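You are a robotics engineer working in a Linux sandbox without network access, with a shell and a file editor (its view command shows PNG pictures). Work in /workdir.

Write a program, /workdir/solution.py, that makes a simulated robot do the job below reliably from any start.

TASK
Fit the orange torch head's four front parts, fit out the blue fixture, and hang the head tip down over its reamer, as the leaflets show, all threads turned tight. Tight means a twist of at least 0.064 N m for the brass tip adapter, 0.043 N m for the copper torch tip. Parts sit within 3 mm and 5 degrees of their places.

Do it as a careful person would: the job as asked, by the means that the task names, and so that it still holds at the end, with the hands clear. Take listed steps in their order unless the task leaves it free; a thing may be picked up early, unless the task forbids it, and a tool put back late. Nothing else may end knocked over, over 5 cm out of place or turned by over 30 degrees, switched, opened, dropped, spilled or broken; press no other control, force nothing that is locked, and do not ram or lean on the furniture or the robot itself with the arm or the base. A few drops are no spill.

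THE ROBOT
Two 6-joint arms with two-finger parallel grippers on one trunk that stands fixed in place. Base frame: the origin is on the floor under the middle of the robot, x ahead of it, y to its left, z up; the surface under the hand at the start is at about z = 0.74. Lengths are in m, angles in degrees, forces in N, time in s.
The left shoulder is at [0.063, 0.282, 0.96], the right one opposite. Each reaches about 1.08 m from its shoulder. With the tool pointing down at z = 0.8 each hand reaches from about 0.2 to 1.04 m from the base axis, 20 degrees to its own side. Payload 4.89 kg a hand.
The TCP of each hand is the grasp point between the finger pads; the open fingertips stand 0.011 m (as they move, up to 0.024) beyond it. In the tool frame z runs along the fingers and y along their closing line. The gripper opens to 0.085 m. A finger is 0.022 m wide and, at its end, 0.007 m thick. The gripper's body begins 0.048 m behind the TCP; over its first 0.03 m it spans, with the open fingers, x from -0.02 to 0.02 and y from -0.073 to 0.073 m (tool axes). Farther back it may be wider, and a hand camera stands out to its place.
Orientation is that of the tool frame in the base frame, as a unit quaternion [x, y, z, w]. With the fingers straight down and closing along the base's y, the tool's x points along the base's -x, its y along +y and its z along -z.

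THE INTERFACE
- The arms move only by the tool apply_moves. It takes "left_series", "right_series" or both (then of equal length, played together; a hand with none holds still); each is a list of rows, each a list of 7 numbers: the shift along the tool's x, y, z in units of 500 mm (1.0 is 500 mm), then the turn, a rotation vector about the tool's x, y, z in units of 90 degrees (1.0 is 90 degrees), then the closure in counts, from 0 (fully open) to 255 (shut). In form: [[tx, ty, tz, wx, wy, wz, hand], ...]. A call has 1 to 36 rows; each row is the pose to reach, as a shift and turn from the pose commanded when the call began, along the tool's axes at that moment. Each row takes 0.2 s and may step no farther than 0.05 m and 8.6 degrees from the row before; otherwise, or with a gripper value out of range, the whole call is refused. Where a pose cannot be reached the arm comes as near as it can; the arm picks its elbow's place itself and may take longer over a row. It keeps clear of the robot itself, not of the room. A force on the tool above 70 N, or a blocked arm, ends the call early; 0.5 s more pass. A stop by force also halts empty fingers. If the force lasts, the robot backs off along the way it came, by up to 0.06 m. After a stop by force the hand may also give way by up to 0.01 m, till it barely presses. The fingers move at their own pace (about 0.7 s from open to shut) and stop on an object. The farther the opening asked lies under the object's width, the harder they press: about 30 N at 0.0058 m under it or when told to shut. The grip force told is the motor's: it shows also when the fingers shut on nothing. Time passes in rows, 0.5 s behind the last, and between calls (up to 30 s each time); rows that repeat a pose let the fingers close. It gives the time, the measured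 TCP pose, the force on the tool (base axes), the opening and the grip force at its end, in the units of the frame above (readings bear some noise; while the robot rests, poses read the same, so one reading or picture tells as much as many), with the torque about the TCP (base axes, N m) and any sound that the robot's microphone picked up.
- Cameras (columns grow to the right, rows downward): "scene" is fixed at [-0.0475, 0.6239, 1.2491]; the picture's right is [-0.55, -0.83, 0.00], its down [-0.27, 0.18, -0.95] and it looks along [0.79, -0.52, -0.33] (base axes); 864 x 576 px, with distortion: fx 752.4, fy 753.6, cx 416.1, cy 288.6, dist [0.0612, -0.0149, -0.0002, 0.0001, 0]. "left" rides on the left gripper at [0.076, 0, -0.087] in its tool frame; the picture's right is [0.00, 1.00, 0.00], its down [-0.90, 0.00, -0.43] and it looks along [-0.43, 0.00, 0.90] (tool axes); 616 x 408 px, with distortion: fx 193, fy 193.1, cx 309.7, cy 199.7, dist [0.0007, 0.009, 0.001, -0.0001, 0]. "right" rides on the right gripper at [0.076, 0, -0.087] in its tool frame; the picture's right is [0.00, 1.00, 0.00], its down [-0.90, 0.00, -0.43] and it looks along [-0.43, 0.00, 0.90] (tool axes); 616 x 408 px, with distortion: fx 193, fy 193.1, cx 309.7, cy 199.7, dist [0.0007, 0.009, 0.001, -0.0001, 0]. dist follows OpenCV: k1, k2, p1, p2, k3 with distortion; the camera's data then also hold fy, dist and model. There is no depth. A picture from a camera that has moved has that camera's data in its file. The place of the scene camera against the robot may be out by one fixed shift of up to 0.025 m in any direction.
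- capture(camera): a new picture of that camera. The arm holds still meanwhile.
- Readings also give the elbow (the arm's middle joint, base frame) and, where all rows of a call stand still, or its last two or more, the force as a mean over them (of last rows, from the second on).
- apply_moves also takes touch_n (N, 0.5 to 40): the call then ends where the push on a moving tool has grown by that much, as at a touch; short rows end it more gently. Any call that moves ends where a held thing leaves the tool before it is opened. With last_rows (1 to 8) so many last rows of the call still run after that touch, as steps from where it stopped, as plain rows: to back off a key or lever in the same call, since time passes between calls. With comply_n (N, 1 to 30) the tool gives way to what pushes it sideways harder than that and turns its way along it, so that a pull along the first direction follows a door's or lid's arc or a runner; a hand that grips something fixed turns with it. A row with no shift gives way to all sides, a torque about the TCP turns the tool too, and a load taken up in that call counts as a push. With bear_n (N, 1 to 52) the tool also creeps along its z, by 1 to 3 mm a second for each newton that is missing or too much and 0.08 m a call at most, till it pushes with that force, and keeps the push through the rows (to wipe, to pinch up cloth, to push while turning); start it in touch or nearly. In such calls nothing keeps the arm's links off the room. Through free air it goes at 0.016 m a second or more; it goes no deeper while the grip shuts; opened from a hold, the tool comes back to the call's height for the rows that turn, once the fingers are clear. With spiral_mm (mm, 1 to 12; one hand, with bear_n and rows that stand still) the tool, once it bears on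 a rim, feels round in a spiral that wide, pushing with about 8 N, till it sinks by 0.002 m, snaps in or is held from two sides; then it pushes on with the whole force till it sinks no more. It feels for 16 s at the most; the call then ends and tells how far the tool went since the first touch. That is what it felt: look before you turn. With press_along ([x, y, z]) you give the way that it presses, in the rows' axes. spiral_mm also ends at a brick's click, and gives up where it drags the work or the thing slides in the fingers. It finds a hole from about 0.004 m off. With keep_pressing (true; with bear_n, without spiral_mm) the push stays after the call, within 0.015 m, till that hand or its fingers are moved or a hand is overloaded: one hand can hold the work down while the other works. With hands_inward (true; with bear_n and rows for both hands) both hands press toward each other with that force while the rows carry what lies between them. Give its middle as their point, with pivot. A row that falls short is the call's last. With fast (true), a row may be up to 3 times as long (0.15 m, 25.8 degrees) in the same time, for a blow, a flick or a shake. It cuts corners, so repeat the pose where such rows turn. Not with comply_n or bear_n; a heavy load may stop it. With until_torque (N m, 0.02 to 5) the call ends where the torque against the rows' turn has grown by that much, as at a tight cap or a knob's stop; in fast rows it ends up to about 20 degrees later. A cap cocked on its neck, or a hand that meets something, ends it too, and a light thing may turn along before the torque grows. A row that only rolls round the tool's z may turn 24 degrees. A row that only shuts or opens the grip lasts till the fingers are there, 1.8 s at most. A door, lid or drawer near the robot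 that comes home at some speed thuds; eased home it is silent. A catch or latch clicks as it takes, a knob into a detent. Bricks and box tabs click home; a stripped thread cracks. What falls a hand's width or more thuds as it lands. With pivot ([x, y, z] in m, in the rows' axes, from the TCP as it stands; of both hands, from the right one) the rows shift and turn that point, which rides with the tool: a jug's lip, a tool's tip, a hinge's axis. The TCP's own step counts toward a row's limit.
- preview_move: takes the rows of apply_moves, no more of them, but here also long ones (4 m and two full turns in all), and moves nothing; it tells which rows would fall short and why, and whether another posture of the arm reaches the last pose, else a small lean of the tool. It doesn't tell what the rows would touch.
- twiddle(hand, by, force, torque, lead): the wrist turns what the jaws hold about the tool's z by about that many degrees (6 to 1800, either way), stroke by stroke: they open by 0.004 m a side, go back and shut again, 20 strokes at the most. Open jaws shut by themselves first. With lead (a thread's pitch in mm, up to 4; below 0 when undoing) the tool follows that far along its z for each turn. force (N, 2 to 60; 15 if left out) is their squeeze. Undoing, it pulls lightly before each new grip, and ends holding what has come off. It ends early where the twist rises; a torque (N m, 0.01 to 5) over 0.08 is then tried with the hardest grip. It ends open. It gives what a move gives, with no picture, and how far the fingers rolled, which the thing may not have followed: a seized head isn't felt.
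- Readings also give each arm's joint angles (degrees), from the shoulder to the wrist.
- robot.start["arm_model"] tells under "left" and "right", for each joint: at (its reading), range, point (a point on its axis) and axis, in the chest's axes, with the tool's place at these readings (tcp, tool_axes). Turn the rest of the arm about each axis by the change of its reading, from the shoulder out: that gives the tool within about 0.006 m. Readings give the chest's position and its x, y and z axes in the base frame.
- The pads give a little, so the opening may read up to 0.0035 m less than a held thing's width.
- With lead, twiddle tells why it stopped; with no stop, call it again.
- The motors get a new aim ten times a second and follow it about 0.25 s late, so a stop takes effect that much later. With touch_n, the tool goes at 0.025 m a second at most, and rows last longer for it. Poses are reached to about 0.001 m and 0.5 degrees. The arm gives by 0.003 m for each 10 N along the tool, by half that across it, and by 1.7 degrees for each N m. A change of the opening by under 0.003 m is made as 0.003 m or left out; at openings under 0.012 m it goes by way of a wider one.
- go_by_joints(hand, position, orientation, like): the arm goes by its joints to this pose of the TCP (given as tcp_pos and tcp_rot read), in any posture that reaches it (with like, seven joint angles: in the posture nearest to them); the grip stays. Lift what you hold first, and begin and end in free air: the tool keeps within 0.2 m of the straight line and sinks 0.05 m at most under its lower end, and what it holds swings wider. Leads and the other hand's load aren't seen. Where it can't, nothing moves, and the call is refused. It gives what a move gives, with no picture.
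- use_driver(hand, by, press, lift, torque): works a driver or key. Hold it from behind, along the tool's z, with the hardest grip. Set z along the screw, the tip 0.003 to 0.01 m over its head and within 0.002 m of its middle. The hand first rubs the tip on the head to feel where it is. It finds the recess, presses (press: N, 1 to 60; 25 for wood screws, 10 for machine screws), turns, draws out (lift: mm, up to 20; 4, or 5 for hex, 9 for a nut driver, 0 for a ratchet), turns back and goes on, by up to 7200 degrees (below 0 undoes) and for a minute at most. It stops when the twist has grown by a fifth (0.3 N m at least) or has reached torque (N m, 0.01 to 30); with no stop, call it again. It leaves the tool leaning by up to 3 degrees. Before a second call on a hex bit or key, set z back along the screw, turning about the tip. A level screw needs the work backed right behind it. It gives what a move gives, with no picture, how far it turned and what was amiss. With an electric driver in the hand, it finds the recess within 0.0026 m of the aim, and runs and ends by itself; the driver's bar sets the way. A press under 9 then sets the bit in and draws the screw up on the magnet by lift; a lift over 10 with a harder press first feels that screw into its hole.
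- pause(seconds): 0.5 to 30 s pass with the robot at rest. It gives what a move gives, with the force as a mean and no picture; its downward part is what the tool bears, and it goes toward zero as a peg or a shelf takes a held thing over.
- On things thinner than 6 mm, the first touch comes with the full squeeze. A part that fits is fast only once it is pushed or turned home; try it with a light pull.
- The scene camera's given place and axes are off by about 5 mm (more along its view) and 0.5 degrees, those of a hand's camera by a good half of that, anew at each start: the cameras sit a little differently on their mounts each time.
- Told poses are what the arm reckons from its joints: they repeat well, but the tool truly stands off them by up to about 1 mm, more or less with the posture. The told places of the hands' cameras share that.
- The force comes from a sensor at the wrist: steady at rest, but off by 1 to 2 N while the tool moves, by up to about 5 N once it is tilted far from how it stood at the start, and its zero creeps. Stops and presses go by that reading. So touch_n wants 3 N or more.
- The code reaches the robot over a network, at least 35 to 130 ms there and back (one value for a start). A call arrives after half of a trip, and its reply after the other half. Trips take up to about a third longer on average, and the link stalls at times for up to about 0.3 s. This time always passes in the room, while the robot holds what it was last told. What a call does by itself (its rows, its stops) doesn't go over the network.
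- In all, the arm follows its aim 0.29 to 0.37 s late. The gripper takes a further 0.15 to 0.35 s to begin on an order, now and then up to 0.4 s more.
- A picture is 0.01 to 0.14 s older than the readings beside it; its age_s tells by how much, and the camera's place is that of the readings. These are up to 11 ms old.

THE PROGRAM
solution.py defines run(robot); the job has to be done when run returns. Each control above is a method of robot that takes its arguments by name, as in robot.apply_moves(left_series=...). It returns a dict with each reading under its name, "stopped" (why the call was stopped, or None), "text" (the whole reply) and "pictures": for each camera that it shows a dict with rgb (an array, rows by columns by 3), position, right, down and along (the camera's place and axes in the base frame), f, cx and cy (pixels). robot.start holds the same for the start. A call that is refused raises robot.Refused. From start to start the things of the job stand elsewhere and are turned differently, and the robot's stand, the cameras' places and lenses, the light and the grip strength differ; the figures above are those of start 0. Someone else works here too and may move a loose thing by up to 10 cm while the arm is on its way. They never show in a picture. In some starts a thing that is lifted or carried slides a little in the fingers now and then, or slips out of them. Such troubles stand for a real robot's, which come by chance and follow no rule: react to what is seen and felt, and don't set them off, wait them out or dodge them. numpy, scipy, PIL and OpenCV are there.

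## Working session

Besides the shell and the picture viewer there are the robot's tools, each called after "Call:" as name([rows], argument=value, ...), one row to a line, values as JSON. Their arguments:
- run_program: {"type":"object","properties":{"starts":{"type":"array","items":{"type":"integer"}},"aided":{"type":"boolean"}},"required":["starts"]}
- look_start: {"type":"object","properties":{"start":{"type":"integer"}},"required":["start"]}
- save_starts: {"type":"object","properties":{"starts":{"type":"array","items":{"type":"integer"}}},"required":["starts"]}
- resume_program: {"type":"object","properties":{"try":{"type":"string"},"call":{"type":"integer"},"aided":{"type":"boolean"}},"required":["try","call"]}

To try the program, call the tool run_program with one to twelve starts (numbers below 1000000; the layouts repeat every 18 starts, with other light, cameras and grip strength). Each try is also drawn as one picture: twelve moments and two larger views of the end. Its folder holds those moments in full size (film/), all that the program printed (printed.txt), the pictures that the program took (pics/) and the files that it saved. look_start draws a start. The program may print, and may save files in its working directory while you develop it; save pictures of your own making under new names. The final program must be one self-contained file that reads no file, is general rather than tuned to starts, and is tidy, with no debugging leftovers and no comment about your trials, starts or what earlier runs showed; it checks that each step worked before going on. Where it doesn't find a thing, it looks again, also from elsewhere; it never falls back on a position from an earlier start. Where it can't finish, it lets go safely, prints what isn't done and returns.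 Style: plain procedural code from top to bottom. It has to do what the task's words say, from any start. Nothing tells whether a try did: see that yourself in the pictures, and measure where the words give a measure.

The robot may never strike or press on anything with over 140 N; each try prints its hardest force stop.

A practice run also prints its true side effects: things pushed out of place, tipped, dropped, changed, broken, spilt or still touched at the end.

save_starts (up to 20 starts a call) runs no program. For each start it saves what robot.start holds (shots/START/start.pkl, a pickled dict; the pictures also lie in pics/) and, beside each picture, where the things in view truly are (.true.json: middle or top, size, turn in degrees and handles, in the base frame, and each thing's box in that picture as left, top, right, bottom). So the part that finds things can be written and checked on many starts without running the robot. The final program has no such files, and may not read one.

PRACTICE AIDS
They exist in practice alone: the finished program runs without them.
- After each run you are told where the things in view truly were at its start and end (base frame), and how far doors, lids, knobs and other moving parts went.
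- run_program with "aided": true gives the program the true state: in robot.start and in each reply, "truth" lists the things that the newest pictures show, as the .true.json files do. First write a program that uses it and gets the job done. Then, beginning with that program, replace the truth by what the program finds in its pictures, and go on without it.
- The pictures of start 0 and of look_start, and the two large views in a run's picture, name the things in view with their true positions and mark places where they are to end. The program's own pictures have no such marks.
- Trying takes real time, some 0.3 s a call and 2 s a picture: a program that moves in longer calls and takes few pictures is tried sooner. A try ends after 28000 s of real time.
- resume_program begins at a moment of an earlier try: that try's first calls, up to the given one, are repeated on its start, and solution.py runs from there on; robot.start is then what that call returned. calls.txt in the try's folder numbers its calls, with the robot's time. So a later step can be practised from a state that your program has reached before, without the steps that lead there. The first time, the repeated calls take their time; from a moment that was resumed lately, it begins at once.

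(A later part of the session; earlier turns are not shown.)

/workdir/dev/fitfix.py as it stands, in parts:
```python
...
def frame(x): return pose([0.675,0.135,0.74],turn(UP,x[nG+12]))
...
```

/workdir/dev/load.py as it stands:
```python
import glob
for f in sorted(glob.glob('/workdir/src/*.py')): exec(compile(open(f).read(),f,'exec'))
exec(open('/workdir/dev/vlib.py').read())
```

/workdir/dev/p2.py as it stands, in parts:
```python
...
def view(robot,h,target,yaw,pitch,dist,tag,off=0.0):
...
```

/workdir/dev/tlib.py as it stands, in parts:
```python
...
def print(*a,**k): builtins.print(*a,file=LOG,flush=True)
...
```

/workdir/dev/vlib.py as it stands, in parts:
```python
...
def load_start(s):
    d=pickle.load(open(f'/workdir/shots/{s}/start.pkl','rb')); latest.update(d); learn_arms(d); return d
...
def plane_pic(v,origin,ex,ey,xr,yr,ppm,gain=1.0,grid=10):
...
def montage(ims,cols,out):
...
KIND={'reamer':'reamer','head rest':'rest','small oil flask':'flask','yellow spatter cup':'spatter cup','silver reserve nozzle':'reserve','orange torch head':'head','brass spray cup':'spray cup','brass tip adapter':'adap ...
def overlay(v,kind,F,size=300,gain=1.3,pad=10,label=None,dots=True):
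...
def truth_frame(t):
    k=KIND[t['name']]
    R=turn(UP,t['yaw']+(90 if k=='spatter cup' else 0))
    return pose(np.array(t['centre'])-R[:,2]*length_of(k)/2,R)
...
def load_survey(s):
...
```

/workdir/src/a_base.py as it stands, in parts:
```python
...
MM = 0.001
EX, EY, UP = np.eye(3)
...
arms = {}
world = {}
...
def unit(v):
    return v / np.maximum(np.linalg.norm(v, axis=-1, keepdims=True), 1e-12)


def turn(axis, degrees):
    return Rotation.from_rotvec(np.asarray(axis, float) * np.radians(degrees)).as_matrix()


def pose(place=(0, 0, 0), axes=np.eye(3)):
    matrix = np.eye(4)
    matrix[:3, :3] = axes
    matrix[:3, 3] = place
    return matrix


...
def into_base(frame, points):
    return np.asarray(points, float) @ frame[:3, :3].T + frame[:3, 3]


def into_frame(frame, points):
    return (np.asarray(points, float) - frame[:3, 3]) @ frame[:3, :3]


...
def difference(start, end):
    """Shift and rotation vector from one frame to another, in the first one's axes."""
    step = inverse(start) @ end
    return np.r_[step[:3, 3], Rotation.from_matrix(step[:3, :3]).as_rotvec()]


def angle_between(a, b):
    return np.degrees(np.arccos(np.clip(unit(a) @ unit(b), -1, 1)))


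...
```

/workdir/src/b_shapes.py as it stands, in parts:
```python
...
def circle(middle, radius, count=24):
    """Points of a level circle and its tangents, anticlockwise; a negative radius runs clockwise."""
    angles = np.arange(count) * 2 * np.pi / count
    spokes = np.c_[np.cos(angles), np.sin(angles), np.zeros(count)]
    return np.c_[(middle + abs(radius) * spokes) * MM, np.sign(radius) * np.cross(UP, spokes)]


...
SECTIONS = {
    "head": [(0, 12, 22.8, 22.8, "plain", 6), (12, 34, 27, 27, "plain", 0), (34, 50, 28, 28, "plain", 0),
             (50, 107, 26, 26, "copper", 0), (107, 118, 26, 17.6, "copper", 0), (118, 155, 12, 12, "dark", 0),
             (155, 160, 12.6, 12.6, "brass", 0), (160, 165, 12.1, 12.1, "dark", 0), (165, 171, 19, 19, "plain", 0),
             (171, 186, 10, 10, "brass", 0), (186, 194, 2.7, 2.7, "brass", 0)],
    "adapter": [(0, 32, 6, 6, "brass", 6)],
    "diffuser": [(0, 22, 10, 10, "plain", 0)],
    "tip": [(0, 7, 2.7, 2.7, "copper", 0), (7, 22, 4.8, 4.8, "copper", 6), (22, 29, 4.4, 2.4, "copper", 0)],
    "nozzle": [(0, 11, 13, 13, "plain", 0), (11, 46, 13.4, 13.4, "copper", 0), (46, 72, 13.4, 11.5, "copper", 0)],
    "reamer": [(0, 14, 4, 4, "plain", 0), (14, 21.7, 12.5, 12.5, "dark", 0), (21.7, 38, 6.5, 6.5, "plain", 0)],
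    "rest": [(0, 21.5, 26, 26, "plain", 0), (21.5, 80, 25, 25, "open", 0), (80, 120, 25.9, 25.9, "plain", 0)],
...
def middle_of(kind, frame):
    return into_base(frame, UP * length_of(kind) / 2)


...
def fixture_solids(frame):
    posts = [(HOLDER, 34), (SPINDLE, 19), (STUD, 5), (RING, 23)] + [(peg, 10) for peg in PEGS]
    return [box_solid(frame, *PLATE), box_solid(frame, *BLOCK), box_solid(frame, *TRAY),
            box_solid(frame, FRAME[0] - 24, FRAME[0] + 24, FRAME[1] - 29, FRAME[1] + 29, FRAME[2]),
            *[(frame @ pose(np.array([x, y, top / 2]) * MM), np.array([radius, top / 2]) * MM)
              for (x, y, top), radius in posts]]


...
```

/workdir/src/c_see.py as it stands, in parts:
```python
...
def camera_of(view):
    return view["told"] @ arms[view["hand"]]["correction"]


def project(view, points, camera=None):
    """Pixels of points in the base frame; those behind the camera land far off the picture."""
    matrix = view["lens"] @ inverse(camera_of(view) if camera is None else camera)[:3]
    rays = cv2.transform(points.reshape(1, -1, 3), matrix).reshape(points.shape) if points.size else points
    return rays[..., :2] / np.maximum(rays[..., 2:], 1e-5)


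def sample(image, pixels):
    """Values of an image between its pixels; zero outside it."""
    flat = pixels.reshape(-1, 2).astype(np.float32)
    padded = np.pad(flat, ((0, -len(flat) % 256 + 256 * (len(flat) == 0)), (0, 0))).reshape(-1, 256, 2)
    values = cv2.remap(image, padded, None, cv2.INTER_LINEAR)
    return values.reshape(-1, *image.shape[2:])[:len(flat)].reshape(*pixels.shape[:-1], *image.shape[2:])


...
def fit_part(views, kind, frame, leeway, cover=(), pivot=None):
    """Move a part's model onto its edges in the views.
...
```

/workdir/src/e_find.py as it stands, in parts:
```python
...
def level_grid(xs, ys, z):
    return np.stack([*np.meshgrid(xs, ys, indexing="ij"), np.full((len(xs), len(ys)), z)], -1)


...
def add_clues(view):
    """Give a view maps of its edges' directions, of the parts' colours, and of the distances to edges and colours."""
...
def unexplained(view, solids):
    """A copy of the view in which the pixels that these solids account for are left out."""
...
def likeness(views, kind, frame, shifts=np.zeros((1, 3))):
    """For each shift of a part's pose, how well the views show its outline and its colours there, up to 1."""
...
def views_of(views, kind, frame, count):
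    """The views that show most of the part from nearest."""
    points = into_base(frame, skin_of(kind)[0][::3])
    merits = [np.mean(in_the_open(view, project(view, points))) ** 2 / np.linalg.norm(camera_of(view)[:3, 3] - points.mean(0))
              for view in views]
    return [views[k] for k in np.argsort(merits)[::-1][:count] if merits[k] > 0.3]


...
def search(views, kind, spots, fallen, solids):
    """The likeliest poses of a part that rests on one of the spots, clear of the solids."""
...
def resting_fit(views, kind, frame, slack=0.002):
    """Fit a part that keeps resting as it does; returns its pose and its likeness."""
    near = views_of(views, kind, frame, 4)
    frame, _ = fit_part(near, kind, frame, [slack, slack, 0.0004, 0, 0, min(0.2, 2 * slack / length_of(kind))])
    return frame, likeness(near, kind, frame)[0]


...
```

View /workdir/start0/pics/000_scene.png

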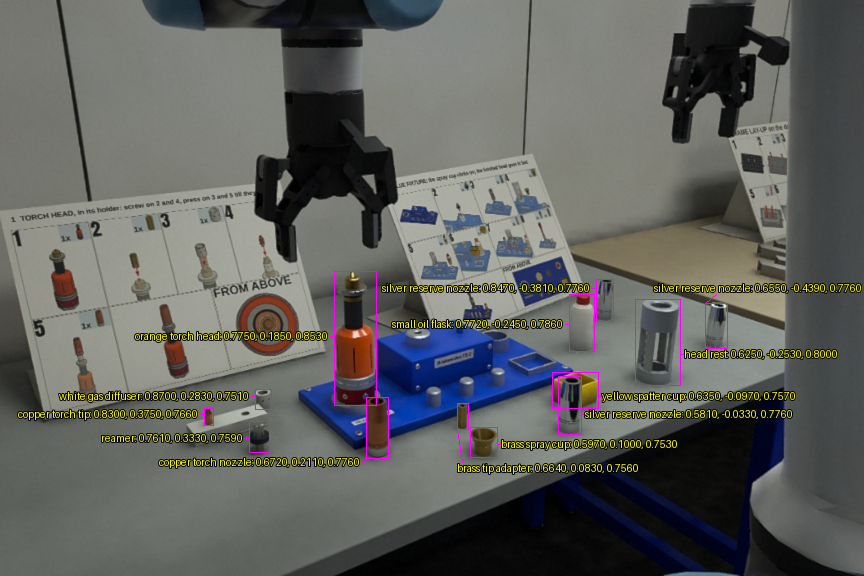

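```bash
cd /workdir && sed -i 's/"reamer": \[(0, 14, 4, 4, "plain", 0), (14, 21.7, 12.5, 12.5/"reamer": [(0, 14, 5, 5, "plain", 0), (14, 21.7, 12.3, 12.3/' src/b_shapes.py && ls /tmp/*.py && cat > /tmp/d1.py <<'EOF'
exec(open('/workdir/dev/load.py').read())
for s in (102,112):
    V0,V,T=load_survey(s)
    for k in ('tip','reamer'):
        t=[t for t in T if KIND.get(t['name'])==k][0]
        vs=[v for v in V if v['tag']==k]
        print(s,k,t['centre'],t['yaw'],t['tilt'],t['size'],len(vs))
        if not vs: continue
        c=np.array(t['centre']); ims=[]
        for v in vs:
            add_clues(v)
            p=project(v,c[None])[0]; half=40; sc=280/(2*half)
            M=np.array([[sc,0,-sc*(p[0]-half)],[0,sc,-sc*(p[1]-half)]])
            ims.append(Image.fromarray(cv2.warpAffine(np.clip(v['smooth']*1.3,0,255).astype(np.uint8),M,(280,280),flags=cv2.INTER_CUBIC)))
        montage(ims,5,'/workdir/v/d_%d_%s.png'%(s,k))
ims=[Image.open('/workdir/v/d_%s.png'%n) for n in ('102_tip','102_reamer','112_reamer')]
montage(ims,1,'/workdir/v/a.png')
EOF
python3 /tmp/d1.py
```

```text
/tmp/t.py
/tmp/t2.py
/tmp/t3.py
/tmp/t4.py
102 tip [0.81, 0.151, 0.745] 11.0 90 [0.011, 0.01, 0.029] 5
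(1400, 280)
102 reamer [0.785, 0.127, 0.753] -25.0 111 [0.025, 0.025, 0.038] 5
(1400, 280)
112 tip [0.809, 0.36, 0.754] 18.0 0 [0.011, 0.01, 0.029] 5
(1400, 280)
112 reamer [0.821, 0.227, 0.752] 24.0 90 [0.025, 0.025, 0.038] 5
(1400, 280)
(1400, 840)
```

View /workdir/v/a.png

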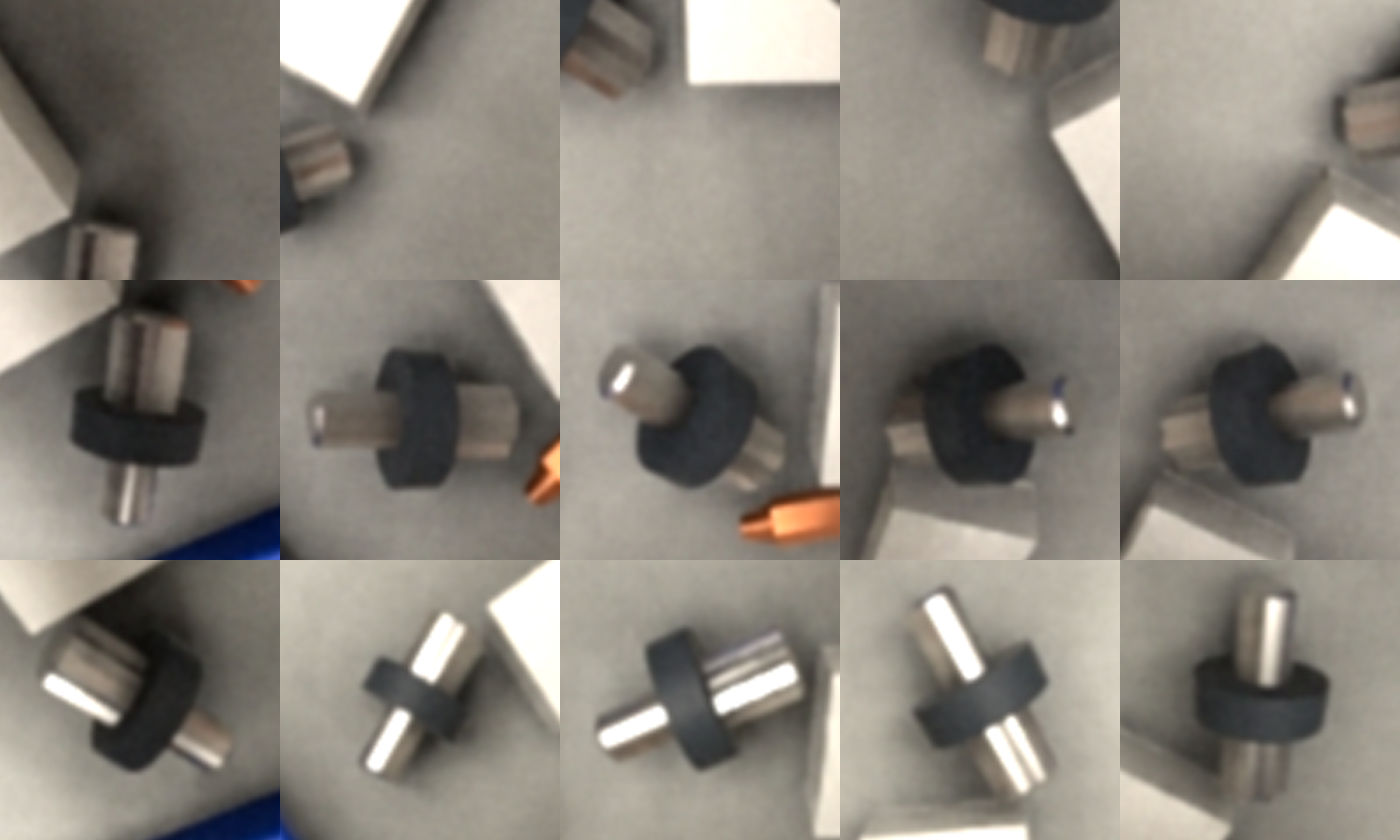

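```bash
cd /workdir && cat > /tmp/d1.py <<'EOF'
exec(open('/workdir/dev/load.py').read())
ims=[]
for s,k in ((102,'tip'),(102,'reamer'),(112,'reamer')):
    V0,V,T=load_survey(s)
    t=[t for t in T if KIND.get(t['name'])==k][0]
    vs=[v for v in V if v['tag']=='reamer']
    c=np.array(t['centre'])
    for v in vs:
        add_clues(v)
        tints = -np.diff(np.log(v["smooth"] + 10), axis=2)-arms['left']['cast']
        img=np.clip(np.linalg.norm(tints,axis=2)/0.25*255,0,255)
        p=project(v,c[None])[0]; half=40; sc=200/(2*half)
        M=np.array([[sc,0,-sc*(p[0]-half)],[0,sc,-sc*(p[1]-half)]])
        ims.append(Image.fromarray(cv2.warpAffine(img.astype(np.uint8),M,(200,200),flags=cv2.INTER_CUBIC)))
montage(ims,5,'/workdir/v/a.png')
EOF
python3 /tmp/d1.py
```

```text
(1000, 600)
```

View /workdir/v/a.png

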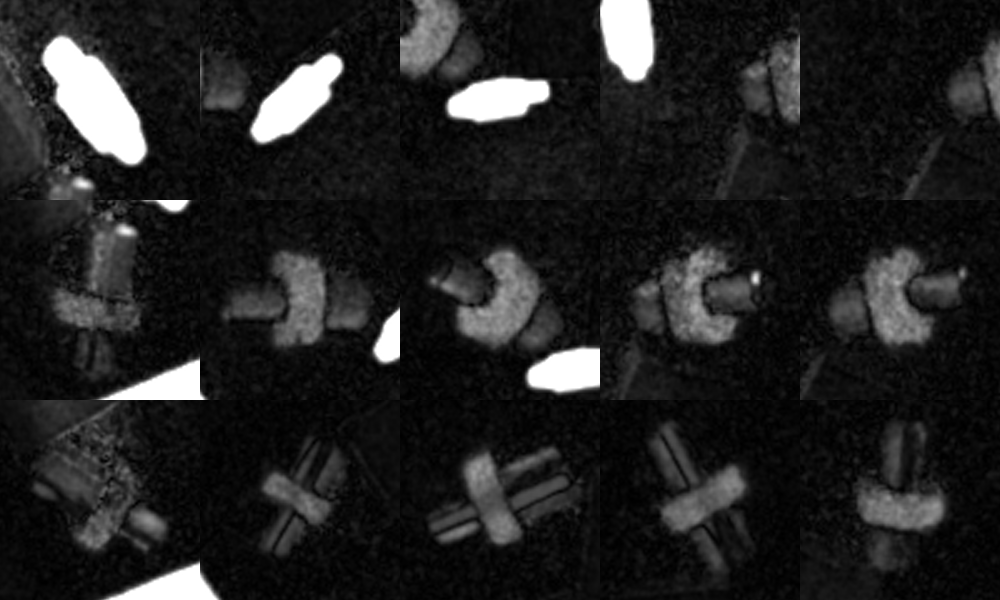

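```bash
cd /workdir && cat > /tmp/d2.py <<'EOF'
exec(open('/workdir/dev/load.py').read())
def shape_match(view, kind, frame):
    rings=[project(view, into_base(frame, np.vstack([circle(z0*UP,r0*(1+0.012*flats)), circle(z1*UP,r1*(1+0.012*flats))])[:, :3])) for z0,z1,r0,r1,_,flats in SECTIONS[kind]]
    low, high = np.min(rings,(0,1))-4, np.max(rings,(0,1))+4
    shape=np.zeros(np.int32(3*(high-low))[::-1],np.float32)
    for ring in rings: cv2.fillConvexPoly(shape, cv2.convexHull(np.int32(np.round(3*(ring-low)))),1)
    grid=np.moveaxis(np.mgrid[-9:shape.shape[0]+9,-9:shape.shape[1]+9][::-1],0,-1)/3+low
    tint=sample(view['tint'],grid)
    patch=np.tanh((tint/np.percentile(tint[9:-9,9:-9][shape>0],PCT))**2)
    if HL: patch=np.maximum(patch,sample(view['shine'],grid))
    return cv2.matchTemplate(patch.astype(np.float32),cv2.GaussianBlur(shape,(0,0),2),cv2.TM_CCOEFF_NORMED).max()
for s,k in ((102,'tip'),(102,'reamer'),(112,'reamer'),(2,'tip'),(15,'tip'),(2,'reamer'),(14,'reamer'),(7,'reamer'),(12,'reamer')):
    V0,V,T=load_survey(s)
    t=[t for t in T if KIND.get(t['name'])==k][0]
    vs=[v for v in V if v['tag']=='reamer'] if s>100 else V
    if k=='tip' and s>100: vs=vs[:3]
    for v in vs:
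        add_clues(v); v['tint']=np.linalg.norm(-np.diff(np.log(v["smooth"] + 10), axis=2)-arms[v['hand']]['cast'],axis=2)
        l=v['smooth'].max(2); v['shine']=np.clip((l-cv2.morphologyEx(l,cv2.MORPH_OPEN,np.ones((9,9))))/50-0.3,0,1)
    W=[unexplained(v,fixture_solids(world['fixture'])) for v in vs]
    c=np.array(t['centre']); spots=level_grid(c[0]+np.arange(-.01,.01,.0015),c[1]+np.arange(-.01,.01,.0015),world['fixture'][2,3]).reshape(-1,3)
    res=[resting_fit(W,k,F) for F in search(W,k,spots,True,[])[:14]]
    print(s,k,'truth yaw',t['yaw'],'tilt',t['tilt'])
    seen=set()
    for F,sc in sorted(res,key=lambda r:-r[1]):
        az=np.degrees(np.arctan2(F[1,2],F[0,2])); key=(round(az/20),round(angle_between(F[:3,2],UP)))
        if key in seen or len(seen)>3: continue
        seen.add(key); out=[]
        for PCT,HL in ((30,0),(50,0),(30,1),(50,1)): out.append(np.mean([shape_match(v,k,F) for v in views_of(vs,k,F,3)]))
        print('   az %4.0f tilt %3d like %.2f'%(az,key[1],sc),np.round(out,3))
EOF
python3 /tmp/d2.py
```

```text
102 tip truth yaw 11.0 tilt 90
   az  106 tilt  90 like 0.30 [0.952 0.949 0.939 0.934]
   az  -83 tilt  90 like 0.28 [0.95  0.946 0.937 0.931]
   az  110 tilt  90 like 0.26 [0.896 0.893 0.884 0.88 ]
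   az  -69 tilt  90 like 0.16 [0.88  0.879 0.868 0.862]
102 reamer truth yaw -25.0 tilt 111
   az   51 tilt 110 like 0.37 [0.848 0.794 0.854 0.802]
   az -136 tilt  63 like 0.22 [0.744 0.724 0.749 0.732]
   az -119 tilt  63 like 0.20 [0.685 0.66  0.695 0.675]
   az   56 tilt  63 like 0.19 [0.636 0.622 0.639 0.624]
112 reamer truth yaw 24.0 tilt 90
   az  114 tilt  90 like 0.37 [0.774 0.742 0.809 0.8  ]
   az  -65 tilt  90 like 0.27 [0.719 0.698 0.741 0.746]
   az  115 tilt 110 like 0.23 [0.774 0.748 0.8   0.802]
   az  -71 tilt 110 like 0.18 [0.711 0.688 0.736 0.739]
2 tip truth yaw 11.0 tilt 90
   az  -81 tilt  90 like 0.20 [0.713 0.682 0.709 0.677]
   az  101 tilt  90 like 0.17 [0.71  0.678 0.705 0.673]
   az  -26 tilt  90 like 0.12 [0.262 0.383 0.262 0.383]
   az  -58 tilt  90 like 0.05 [0.565 0.564 0.557 0.551]
15 tip truth yaw -75.0 tilt 90
   az   16 tilt  90 like 0.32 [0.966 0.946 0.904 0.871]
   az -169 tilt  90 like 0.22 [0.948 0.928 0.894 0.861]
   az   -5 tilt  90 like 0.20 [0.646 0.732 0.618 0.668]
   az  172 tilt  90 like 0.18 [0.714 0.743 0.679 0.685]
2 reamer truth yaw -25.0 tilt 111
   az   52 tilt 110 like 0.23 [0.427 0.441 0.448 0.472]
   az  -52 tilt  90 like 0.17 [0.412 0.498 0.414 0.492]
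   az  143 tilt 110 like 0.17 [0.393 0.481 0.391 0.478]
   az  107 tilt  63 like 0.17 [0.395 0.439 0.401 0.448]
14 reamer truth yaw 63.0 tilt 110
   az -178 tilt 110 like 0.30 [0.924 0.878 0.928 0.894]
   az   13 tilt 110 like 0.22 [0.746 0.723 0.746 0.723]
   az   -2 tilt  63 like 0.21 [0.856 0.831 0.859 0.847]
   az -167 tilt  90 like 0.20 [0.836 0.813 0.836 0.819]
7 reamer truth yaw 21.0 tilt 90
   az  110 tilt  90 like 0.45 [0.592 0.565 0.616 0.598]
   az  123 tilt  63 like 0.32 [0.515 0.509 0.532 0.536]
   az  -64 tilt 110 like 0.31 [0.541 0.52  0.565 0.556]
   az  109 tilt  63 like 0.29 [0.519 0.508 0.54  0.544]
12 reamer truth yaw 24.0 tilt 90
   az  113 tilt  90 like 0.36 [0.553 0.596 0.6   0.664]
   az  -65 tilt  90 like 0.35 [0.508 0.533 0.553 0.594]
   az  -52 tilt 110 like 0.30 [0.487 0.529 0.515 0.567]
   az  -75 tilt 110 like 0.29 [0.635 0.644 0.65  0.669]
```

```bash
cd /workdir && python3 - <<'EOF'
s=open('/tmp/d2.py').read()
s=s.replace("        print('   az %4.0f","""        tv=[dict(v,smooth=(np.log(v['smooth']+10)-np.log(v['smooth']+10).mean(2,keepdims=True))*(100 if k=='tip' else 400)) for v in views_of(vs,k,F,3)]
        G,sh=fit_part(tv,k,F,[.002,.002,.0007,0,0,.1]); out=[np.degrees(np.arctan2(G[1,2],G[0,2])),sh]
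        for PCT,HL in ((30,0),(80,0)): out.append(np.mean([shape_match(v,k,G) for v in views_of(vs,k,F,3)]))
        if k=='tip' and len(seen)<3: ims+=[overlay(dict(v,smooth=v['smooth']*2+100),k,G,260,1) for v in tv]
        print('   az %4.0f""").replace("def shape_match","ims=[]\ndef shape_match")+"montage(ims,6,'/workdir/v/a.png')\n"
open('/tmp/d3.py','w').write(s)
EOF
python3 /tmp/d3.py
```

```text
102 tip truth yaw 11.0 tilt 90
   az  106 tilt  90 like 0.30 [102.461   0.458   0.969   0.96 ]
   az  -83 tilt  90 like 0.28 [-79.821   0.485   0.977   0.968]
   az  110 tilt  90 like 0.26 [102.715   0.465   0.968   0.959]
   az  -69 tilt  90 like 0.16 [-77.374   0.511   0.979   0.97 ]
102 reamer truth yaw -25.0 tilt 111
   az   51 tilt 110 like 0.37 [53.566  0.303  0.845  0.698]
   az -136 tilt  63 like 0.22 [-131.216    0.261    0.741    0.657]
   az -119 tilt  63 like 0.20 [-126.616    0.255    0.69     0.612]
   az   56 tilt  63 like 0.19 [57.585  0.238  0.624  0.533]
112 reamer truth yaw 24.0 tilt 90
   az  114 tilt  90 like 0.37 [115.114   0.246   0.775   0.671]
   az  -65 tilt  90 like 0.27 [-66.184   0.252   0.716   0.64 ]
   az  115 tilt 110 like 0.23 [114.183   0.176   0.752   0.628]
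   az  -71 tilt 110 like 0.18 [-61.167   0.222   0.7     0.614]
2 tip truth yaw 11.0 tilt 90
   az  -81 tilt  90 like 0.20 [-79.435   0.368   0.719   0.639]
   az  101 tilt  90 like 0.17 [100.886   0.332   0.714   0.633]
   az  -26 tilt  90 like 0.12 [-27.206   0.137   0.268   0.348]
   az  -58 tilt  90 like 0.05 [-73.765   0.312   0.711   0.639]
15 tip truth yaw -75.0 tilt 90
   az   16 tilt  90 like 0.32 [15.054  0.443  0.965  0.913]
   az -169 tilt  90 like 0.22 [-165.489    0.464    0.963    0.909]
   az   -5 tilt  90 like 0.20 [-2.181  0.229  0.705  0.754]
   az  172 tilt  90 like 0.18 [178.747   0.276   0.826   0.803]
2 reamer truth yaw -25.0 tilt 111
   az   52 tilt 110 like 0.23 [58.18   0.254  0.411  0.391]
   az  -52 tilt  90 like 0.17 [-53.329   0.213   0.354   0.51 ]
   az  143 tilt 110 like 0.17 [142.12    0.207   0.358   0.47 ]
   az  107 tilt  63 like 0.17 [105.982   0.192   0.323   0.457]
14 reamer truth yaw 63.0 tilt 110
   az -178 tilt 110 like 0.30 [179.038   0.256   0.919   0.765]
   az   13 tilt 110 like 0.22 [10.443  0.193  0.746  0.651]
   az   -2 tilt  63 like 0.21 [-4.545  0.213  0.821  0.721]
   az -167 tilt  90 like 0.20 [-167.228    0.19     0.833    0.705]
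7 reamer truth yaw 21.0 tilt 90
   az  110 tilt  90 like 0.45 [104.257   0.328   0.581   0.497]
   az  123 tilt  63 like 0.32 [116.933   0.306   0.522   0.412]
   az  -64 tilt 110 like 0.31 [-62.755   0.267   0.522   0.449]
   az  109 tilt  63 like 0.29 [113.142   0.302   0.515   0.399]
12 reamer truth yaw 24.0 tilt 90
   az  113 tilt  90 like 0.36 [118.563   0.284   0.515   0.523]
   az  -65 tilt  90 like 0.35 [-59.468   0.279   0.467   0.472]
   az  -52 tilt 110 like 0.30 [-55.502   0.252   0.507   0.509]
   az  -75 tilt 110 like 0.29 [-64.325   0.253   0.575   0.524]
(1560, 780)
```

View /workdir/v/a.png

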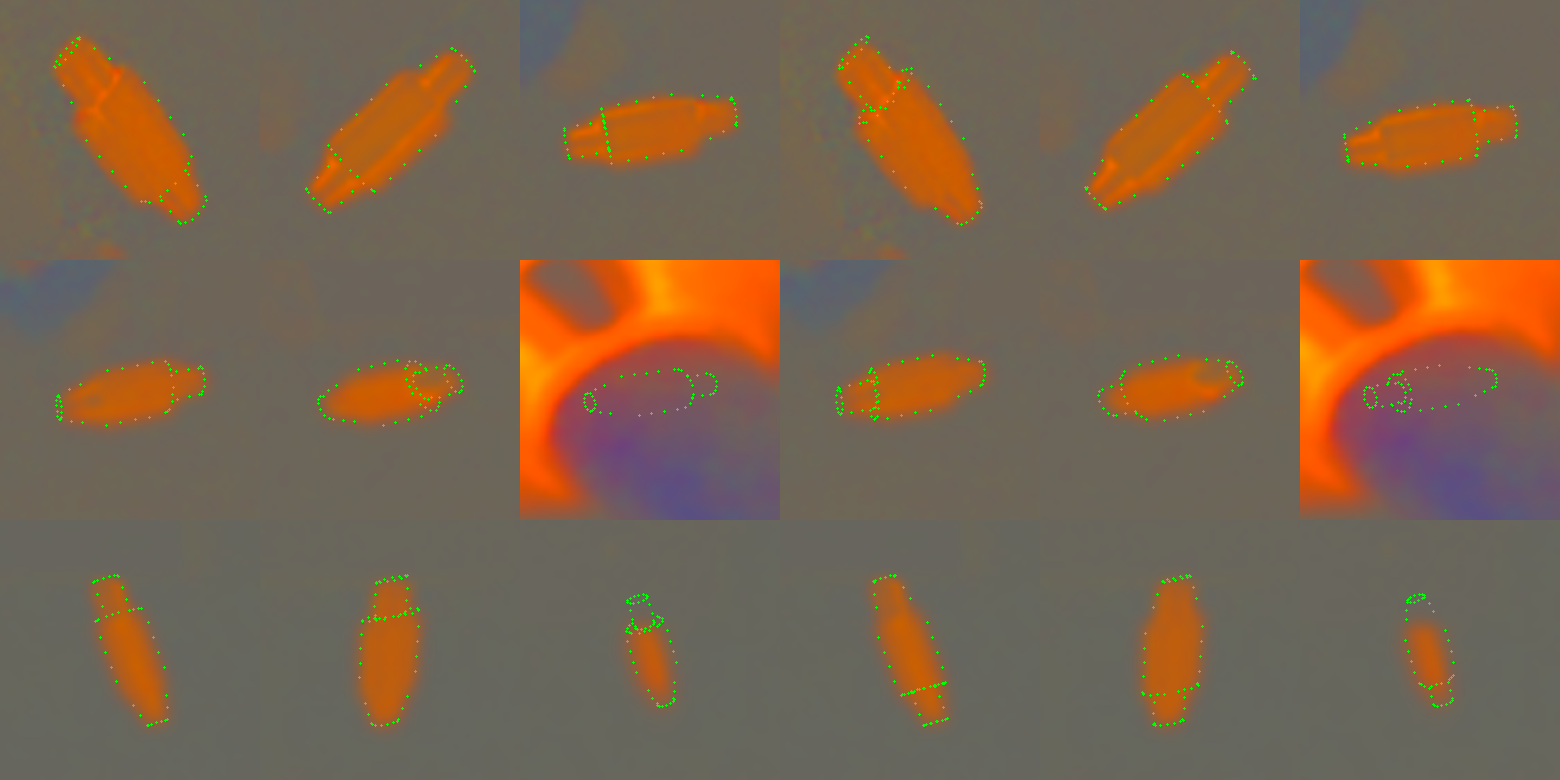

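```bash
cd /workdir && cat > /tmp/d1.py <<'EOF'
exec(open('/workdir/dev/load.py').read())
ims=[]
def tint(v): return dict(v,smooth=(np.log(v['smooth']+10)-np.log(v['smooth']+10).mean(2,keepdims=True))*130+110)
V0,V,T=load_survey(112); k='tip'
t=[t for t in T if KIND.get(t['name'])==k][0]; vs=[v for v in V if v['tag']=='tip']
F,sh=fit_part([tint(v) for v in vs],k,truth_frame(t),[.002,.002,.001,0,0,.2]); print(F[:3,3],sh)
def side(v,F):
    ex=unit(np.cross(F[:3,2],camera_of(v)[:3,3]-F[:3,3])); return plane_pic(v,F[:3,3],ex,F[:3,2],(-9,9),(-6,34),10,1.2,5)
for v in vs[2:]: ims+=[side(v,F),side(tint(v),F)]
V0,V,T=load_survey(102)
t=[t for t in T if KIND.get(t['name'])==k][0]; vs=[v for v in V if v['tag']=='reamer'][:3]
R=turn(UP,11)@turn(EX,90); F=pose(t['centre']-R[:,2]*.0145,R)
F,sh=fit_part([tint(v) for v in vs],k,F,[.002,.002,.001,0,0,.1]); print(F[:3,3],F[:3,2],sh)
for v in vs: ims+=[side(v,F),side(tint(v),F)]
montage(ims,6,'/workdir/v/a.png')
EOF
python3 /tmp/d1.py
```

```text
[0.8095 0.3597 0.739 ] 0.5110919530902079
[0.8059 0.1645 0.7453] [ 0.2156 -0.9765 -0.    ] 0.5613766529561449
(1080, 800)
```

View /workdir/v/a.png

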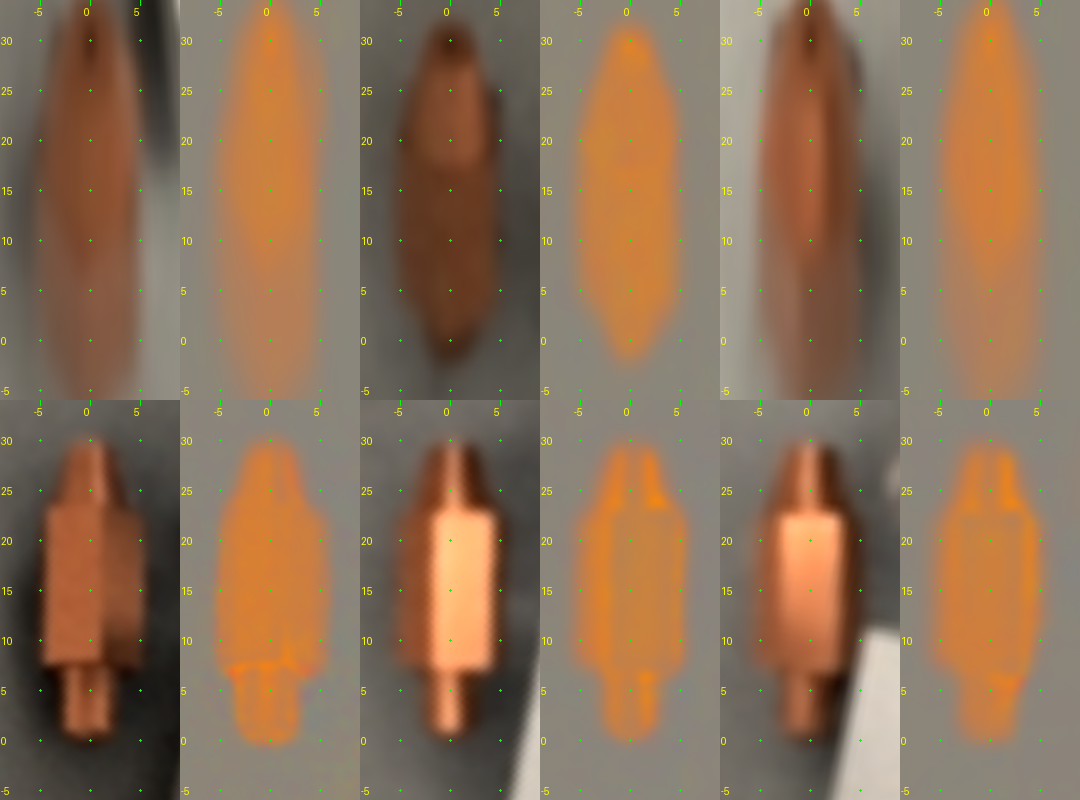

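```bash
cd /workdir && sed -i 's/"tip": \[(0, 7, 2.7, 2.7, "copper", 0), (7, 22, 4.8, 4.8, "copper", 6), (22, 29, 4.4, 2.4/"tip": [(0, 7, 2.9, 2.9, "copper", 0), (7, 23, 4.9, 4.9, "copper", 6), (23, 29, 4, 2.3/' src/b_shapes.py && sed -i "s/^for s,k in .*/for s,k in ((102,'tip'),(2,'tip'),(15,'tip')):/" /tmp/d3.py && python3 /tmp/d3.py
```

```text
102 tip truth yaw 11.0 tilt 90
   az  101 tilt  90 like 0.24 [102.096   0.415   0.967   0.956]
   az  -82 tilt  90 like 0.23 [-78.85    0.458   0.977   0.966]
   az  -93 tilt  90 like 0.10 [-81.093   0.442   0.967   0.957]
   az  -47 tilt  90 like 0.09 [-44.505   0.156   0.431   0.52 ]
2 tip truth yaw 11.0 tilt 90
   az  108 tilt  90 like 0.18 [102.264   0.336   0.712   0.626]
   az  -82 tilt  90 like 0.14 [-79.146   0.322   0.719   0.632]
   az   70 tilt  90 like 0.04 [67.127  0.166  0.28   0.314]
   az  -41 tilt  90 like 0.04 [-42.691   0.122   0.432   0.459]
15 tip truth yaw -75.0 tilt 90
   az   17 tilt  90 like 0.22 [15.349  0.408  0.962  0.905]
   az   32 tilt  90 like 0.16 [19.792  0.358  0.793  0.847]
   az -162 tilt  90 like 0.16 [-163.649    0.394    0.962    0.905]
   az  -19 tilt  90 like 0.08 [-18.125   0.143   0.612   0.646]
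(1560, 780)
```

```bash
cd /workdir && cat > /tmp/d4.py <<'EOF'
exec(open('/workdir/dev/load.py').read())
def profile_vote(view, frame):
    across=unit(np.cross(frame[:3,2],camera_of(view)[:3,3]-frame[:3,3]))
    zs=np.arange(-5,34.1,0.25)
    points=frame[:3,3]+(zs[:,None,None]*frame[:3,2]+np.arange(-8,8.1,0.25)[:,None]*across)*MM
    rgb=np.log(sample(view['smooth'],project(view,points))+10)
    widths=(rgb[...,0]-rgb[...,2]).sum(1)
    z,r=np.array([[s[:2],np.multiply(s[2:4],1+0.015*s[5])] for s in SECTIONS['tip']]).transpose(1,0,2).reshape(2,-1)
    model=ndimage.gaussian_filter1d(np.interp(zs[10:-10],z,r,0,0),3)
    return [cv2.matchTemplate(np.float32(widths),np.float32(m),cv2.TM_CCOEFF_NORMED).max() for m in (model,model[::-1])]
for s,k in ((102,'tip'),(2,'tip'),(15,'tip')):
    V0,V,T=load_survey(s)
    t=[t for t in T if KIND.get(t['name'])==k][0]
    vs=[v for v in V if v['tag']=='reamer'][:3] if s>100 else V
    W=[unexplained(v,fixture_solids(world['fixture'])) for v in vs]
    c=np.array(t['centre']); spots=level_grid(c[0]+np.arange(-.01,.01,.0015),c[1]+np.arange(-.01,.01,.0015),world['fixture'][2,3]).reshape(-1,3)
    res=[resting_fit(W,k,F) for F in search(W,k,spots,True,[])[:14]]
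    for F,sc in sorted(res,key=lambda r:-r[1])[:3]:
        print(s,'az %4.0f like %.2f'%(np.degrees(np.arctan2(F[1,2],F[0,2])),sc),[(int(angle_between(F[:3,2],camera_of(v)[:3,3]-c)),np.round(profile_vote(v,F),3)) for v in views_of(vs,k,F,3)])
EOF
python3 /tmp/d4.py | sed 's/array//g; s/, dtype=float32//g'
```

```text
102 az  101 like 0.24 [(72, ([0.982, 0.99 ])), (90, ([0.966, 0.99 ])), (93, ([0.968, 0.989]))]
102 az  100 like 0.24 [(72, ([0.981, 0.99 ])), (90, ([0.966, 0.99 ])), (94, ([0.968, 0.989]))]
102 az  100 like 0.23 [(72, ([0.981, 0.99 ])), (90, ([0.966, 0.99 ])), (93, ([0.968, 0.989]))]
2 az  108 like 0.18 [(102, ([0.975, 0.983])), (60, ([0.965, 0.981])), (115, ([-0.484, -0.52 ]))]
2 az  101 like 0.15 [(105, ([0.976, 0.983])), (59, ([0.966, 0.981])), (120, ([-0.553, -0.559]))]
2 az  -82 like 0.14 [(73, ([0.982, 0.976])), (121, ([0.982, 0.966])), (57, ([-0.468, -0.515]))]
15 az   17 like 0.22 [(86, ([0.995, 0.968])), (100, ([0.99 , 0.973])), (110, ([0.935, 0.945]))]
15 az   19 like 0.22 [(85, ([0.995, 0.969])), (100, ([0.99 , 0.974])), (110, ([0.935, 0.945]))]
15 az   15 like 0.20 [(86, ([0.995, 0.967])), (99, ([0.99 , 0.973])), (110, ([0.935, 0.945]))]
```

```bash
cd /workdir && cat > /tmp/d5.py <<'EOF'
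exec(open('/workdir/dev/load.py').read())
V0,V,T=load_survey(104); k='head'
t=[t for t in T if KIND.get(t['name'])==k][0]; print(t)
vs=[v for v in V if v['tag']=='head']
W=[unexplained(v,fixture_solids(world['fixture'])) for v in vs]
c=np.array(t['centre']); spots=level_grid(c[0]+np.arange(-.03,.03,.0025),c[1]+np.arange(-.03,.03,.0025),world['fixture'][2,3]).reshape(-1,3)
F,sc=max([resting_fit(W,k,F) for F in search(W,k,spots,True,[])[:4]],key=lambda r:r[1]); print(sc,middle_of(k,F))
best=(0,)
for spin in range(0,60,10):
    G=F@pose(axes=turn(UP,spin)); G2,sh=fit_part(vs,k,G,[.001,.001,.001,.01,.01,.1],pivot=G@pose([0,0,.08]))
    print(spin,np.degrees(difference(F,G2)[3:]).round(1),round(sh,3),likeness(W,k,G2).round(3))
    if sh>best[0]: best=(sh,G2)
montage([overlay(v,k,best[1],480,1.3,2) for v in vs],3,'/workdir/v/a.png')
EOF
python3 /tmp/d5.py
```

```text
{'name': 'orange torch head', 'centre': [0.478, 0.287, 0.766], 'size': [0.056, 0.056, 0.194], 'yaw': 39.0, 'tilt': 92, 'foot_top_z': [0.724, 0.809]}
0.5212368693876037 [0.4772 0.2874 0.7658]
0 [-0.   0.1 -4.9] 0.572 [0.557]
10 [-0.   0.1  2.3] 0.555 [0.542]
20 [-0.   0.1 22.5] 0.542 [0.517]
30 [-0.   0.1 31.7] 0.552 [0.526]
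40 [ 0.   0.1 43.9] 0.554 [0.516]
50 [-0.   0.1 53.5] 0.573 [0.536]
(1440, 960)
```

View /workdir/v/a.png

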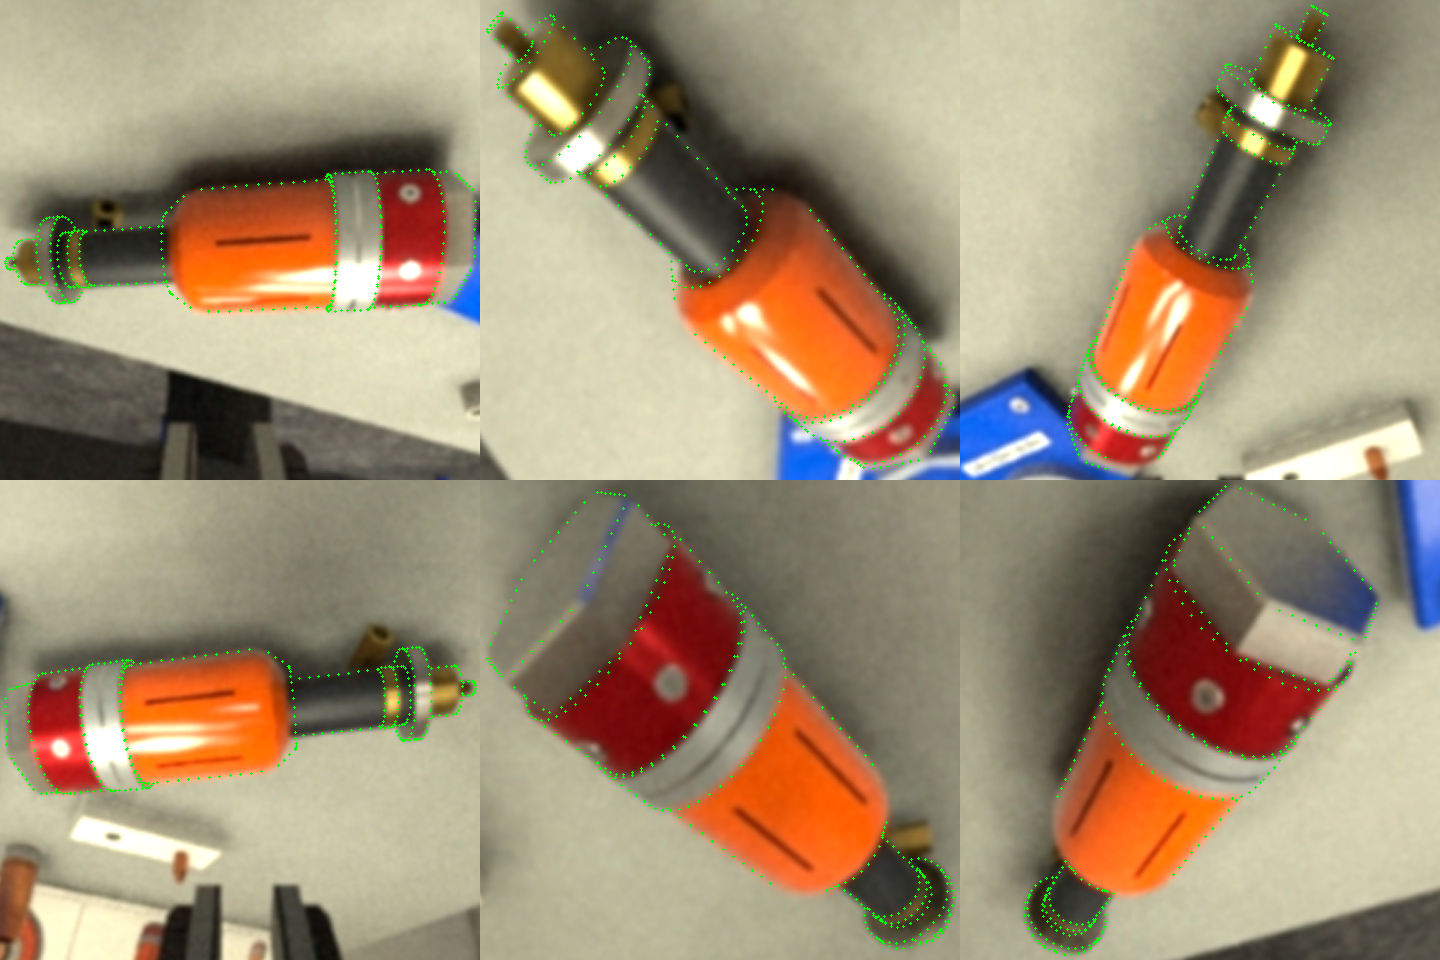

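```bash
cd /workdir && python3 - <<'EOF'
s=open('/tmp/d5.py').read()
s=s[:s.index('montage')].replace('range(0,60,10)','[55]')+'''
G=best[1]; ims=[]
an=np.radians(np.arange(0,360,.25)); sp=np.c_[np.cos(an),np.sin(an),0*an]
for v in vs:
    P=(sp[None]*27.5+np.arange(36,10,-.25)[:,None,None]*UP)*MM
    facing=np.sum(sp*unit(into_frame(G,camera_of(v)[:3,3])-P[50]),1)
    rgb=sample(v['smooth'],project(v,into_base(G,P))); im=np.clip(rgb*1.3*(facing>0.1)[:,None],0,255).astype(np.uint8); im[:,::240]=(0,255,0); im[52,::8]=(0,255,0)
    ims.append(Image.fromarray(im))
    g=np.clip((rgb[44:61,:,1]+5)/(rgb[44:61,:,0]+5)*3-1.5,0,1).mean(0)*np.clip(facing-.45,0,1)
    z=np.sum(g*np.exp(6j*an)); print(np.degrees(np.angle(z))/6,abs(z),g.sum())
montage(ims,1,'/workdir/v/a.png')
'''
open('/tmp/d6.py','w').write(s)
EOF
python3 /tmp/d6.py
```

```text
{'name': 'orange torch head', 'centre': [0.478, 0.287, 0.766], 'size': [0.056, 0.056, 0.194], 'yaw': 39.0, 'tilt': 92, 'foot_top_z': [0.724, 0.809]}
0.5212368693876037 [0.4772 0.2874 0.7658]
55 [-0.   0.1 54.8] 0.573 [0.535]
-0.6765285201492711 36.67803686154934 41.24810932006711
-0.7262515186078008 4.959318606337989 5.369989968157245
-0.9055700802884128 3.9762146533191607 4.155956625931727
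0.1210067718705773 23.77079953156018 25.833039415805622
-0.19805400907404017 20.926598426659655 22.56328322807387
-1.1571315298803 18.160589859090276 19.636406804525468
(1440, 624)
```

View /workdir/v/a.png

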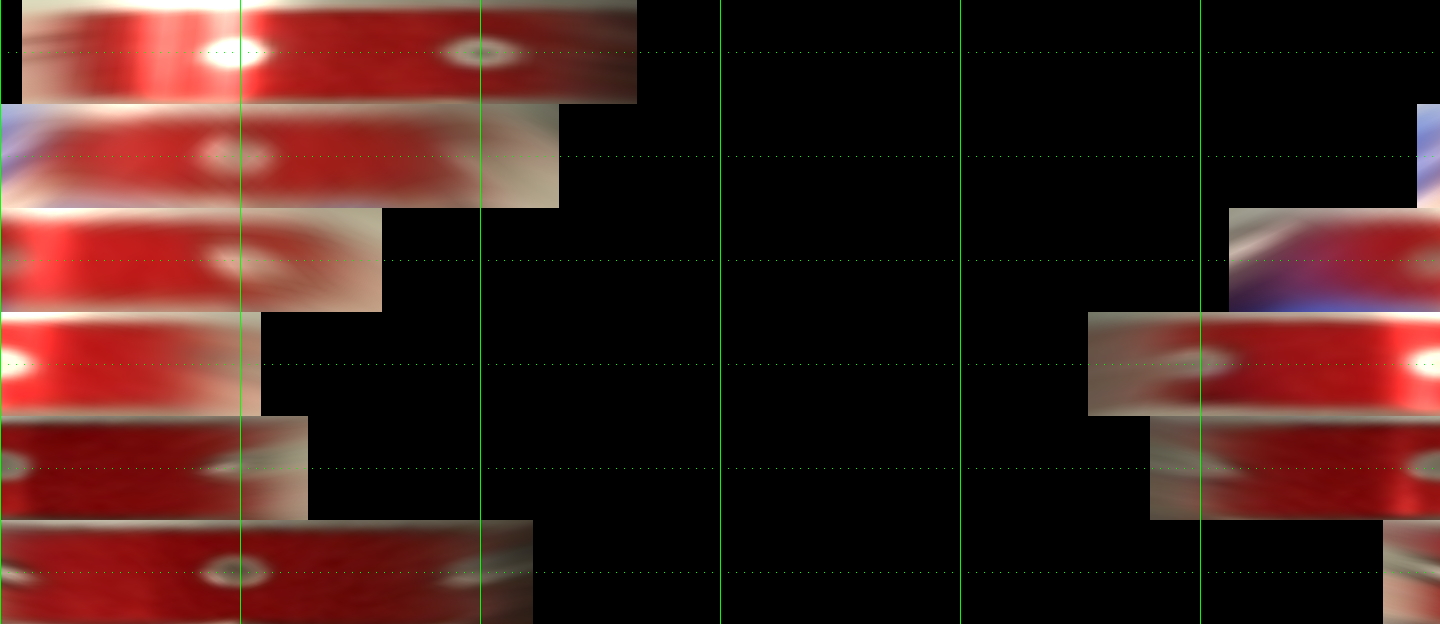

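```bash
cd /workdir
df -h . | tail -1; du -sh runs; ls runs/014_start4 runs/014_start4/pics | head -24; head -8 runs/014_start4/calls.txt; cat runs/014_start4/pics/$(ls runs/014_start4/pics | grep json | tail -1); grep -h "twid\|snap" runs/009*/log.txt runs/01[01]*/log.txt | cut -c1-420 | head -8; python3 -c "
exec(open('dev/load.py').read()); d=load_start(0); print(arms['left']['range'],arms['right']['range'])"
```

```text
/dev/vda        252G  2.0G   80G   3% /
572M	runs
runs/014_start4:
cal.pkl
calls.txt
film
film.png
log.txt
pics
printed.txt
shots.pkl
solution.py
start.pkl

runs/014_start4/pics:
000_left.json
000_left.png
000_right.json
000_right.png
000_scene.json
000_scene.png
006_left.json
006_left.png
009_left.json
009_left.png
011_left.json
1 2.8 s apply_moves
2 3.9 s apply_moves
3 7.3 s apply_moves
4 12.1 s apply_moves
5 12.2 s capture
6 18.6 s apply_moves
7 18.7 s capture
8 22.8 s apply_moves
{"position": [0.6148, 0.2078, 0.9181], "right": [-0.5009, -0.8655, -0.0024], "down": [-0.4307, 0.2468, 0.8681], "along": [-0.7508, 0.4359, -0.4964], "f": 193.0, "cx": 309.7, "cy": 199.7, "fy": 193.1, "dist": [0.0007, 0.009, 0.001, -0.0001, 0], "model": "radial", "age_s": 0.118}twiddle #75 t 296.7 l [0.7763, 0.1828, 1.0028] F [-0.2, -0.1, -0.1] w 0.0156 g 0.1 ['fingers rolled: 1150.0', 'strokes: 7']
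bear 26 {} #96 t 332.6 l [0.7757, 0.1832, 0.9737] F [-0.6, 2.4, 14.3] w 0.026 g 30.3 ['heard: snap']
bear 17 {} #154 t 329.9 l [0.7758, 0.1839, 0.97] F [-2.4, 0.6, 15.9] w 0.0192 g 30.1 ['heard: snap']
[[-170.  170.]
 [ -95.  112.]
 [   2.  164.]
 [ -66.  273.]
 [-170.  170.]
 [-175.  175.]] [[-170.  170.]
 [ -95.  112.]
 [   2.  164.]
 [ -66.  273.]
 [-170.  170.]
 [-175.  175.]]
```

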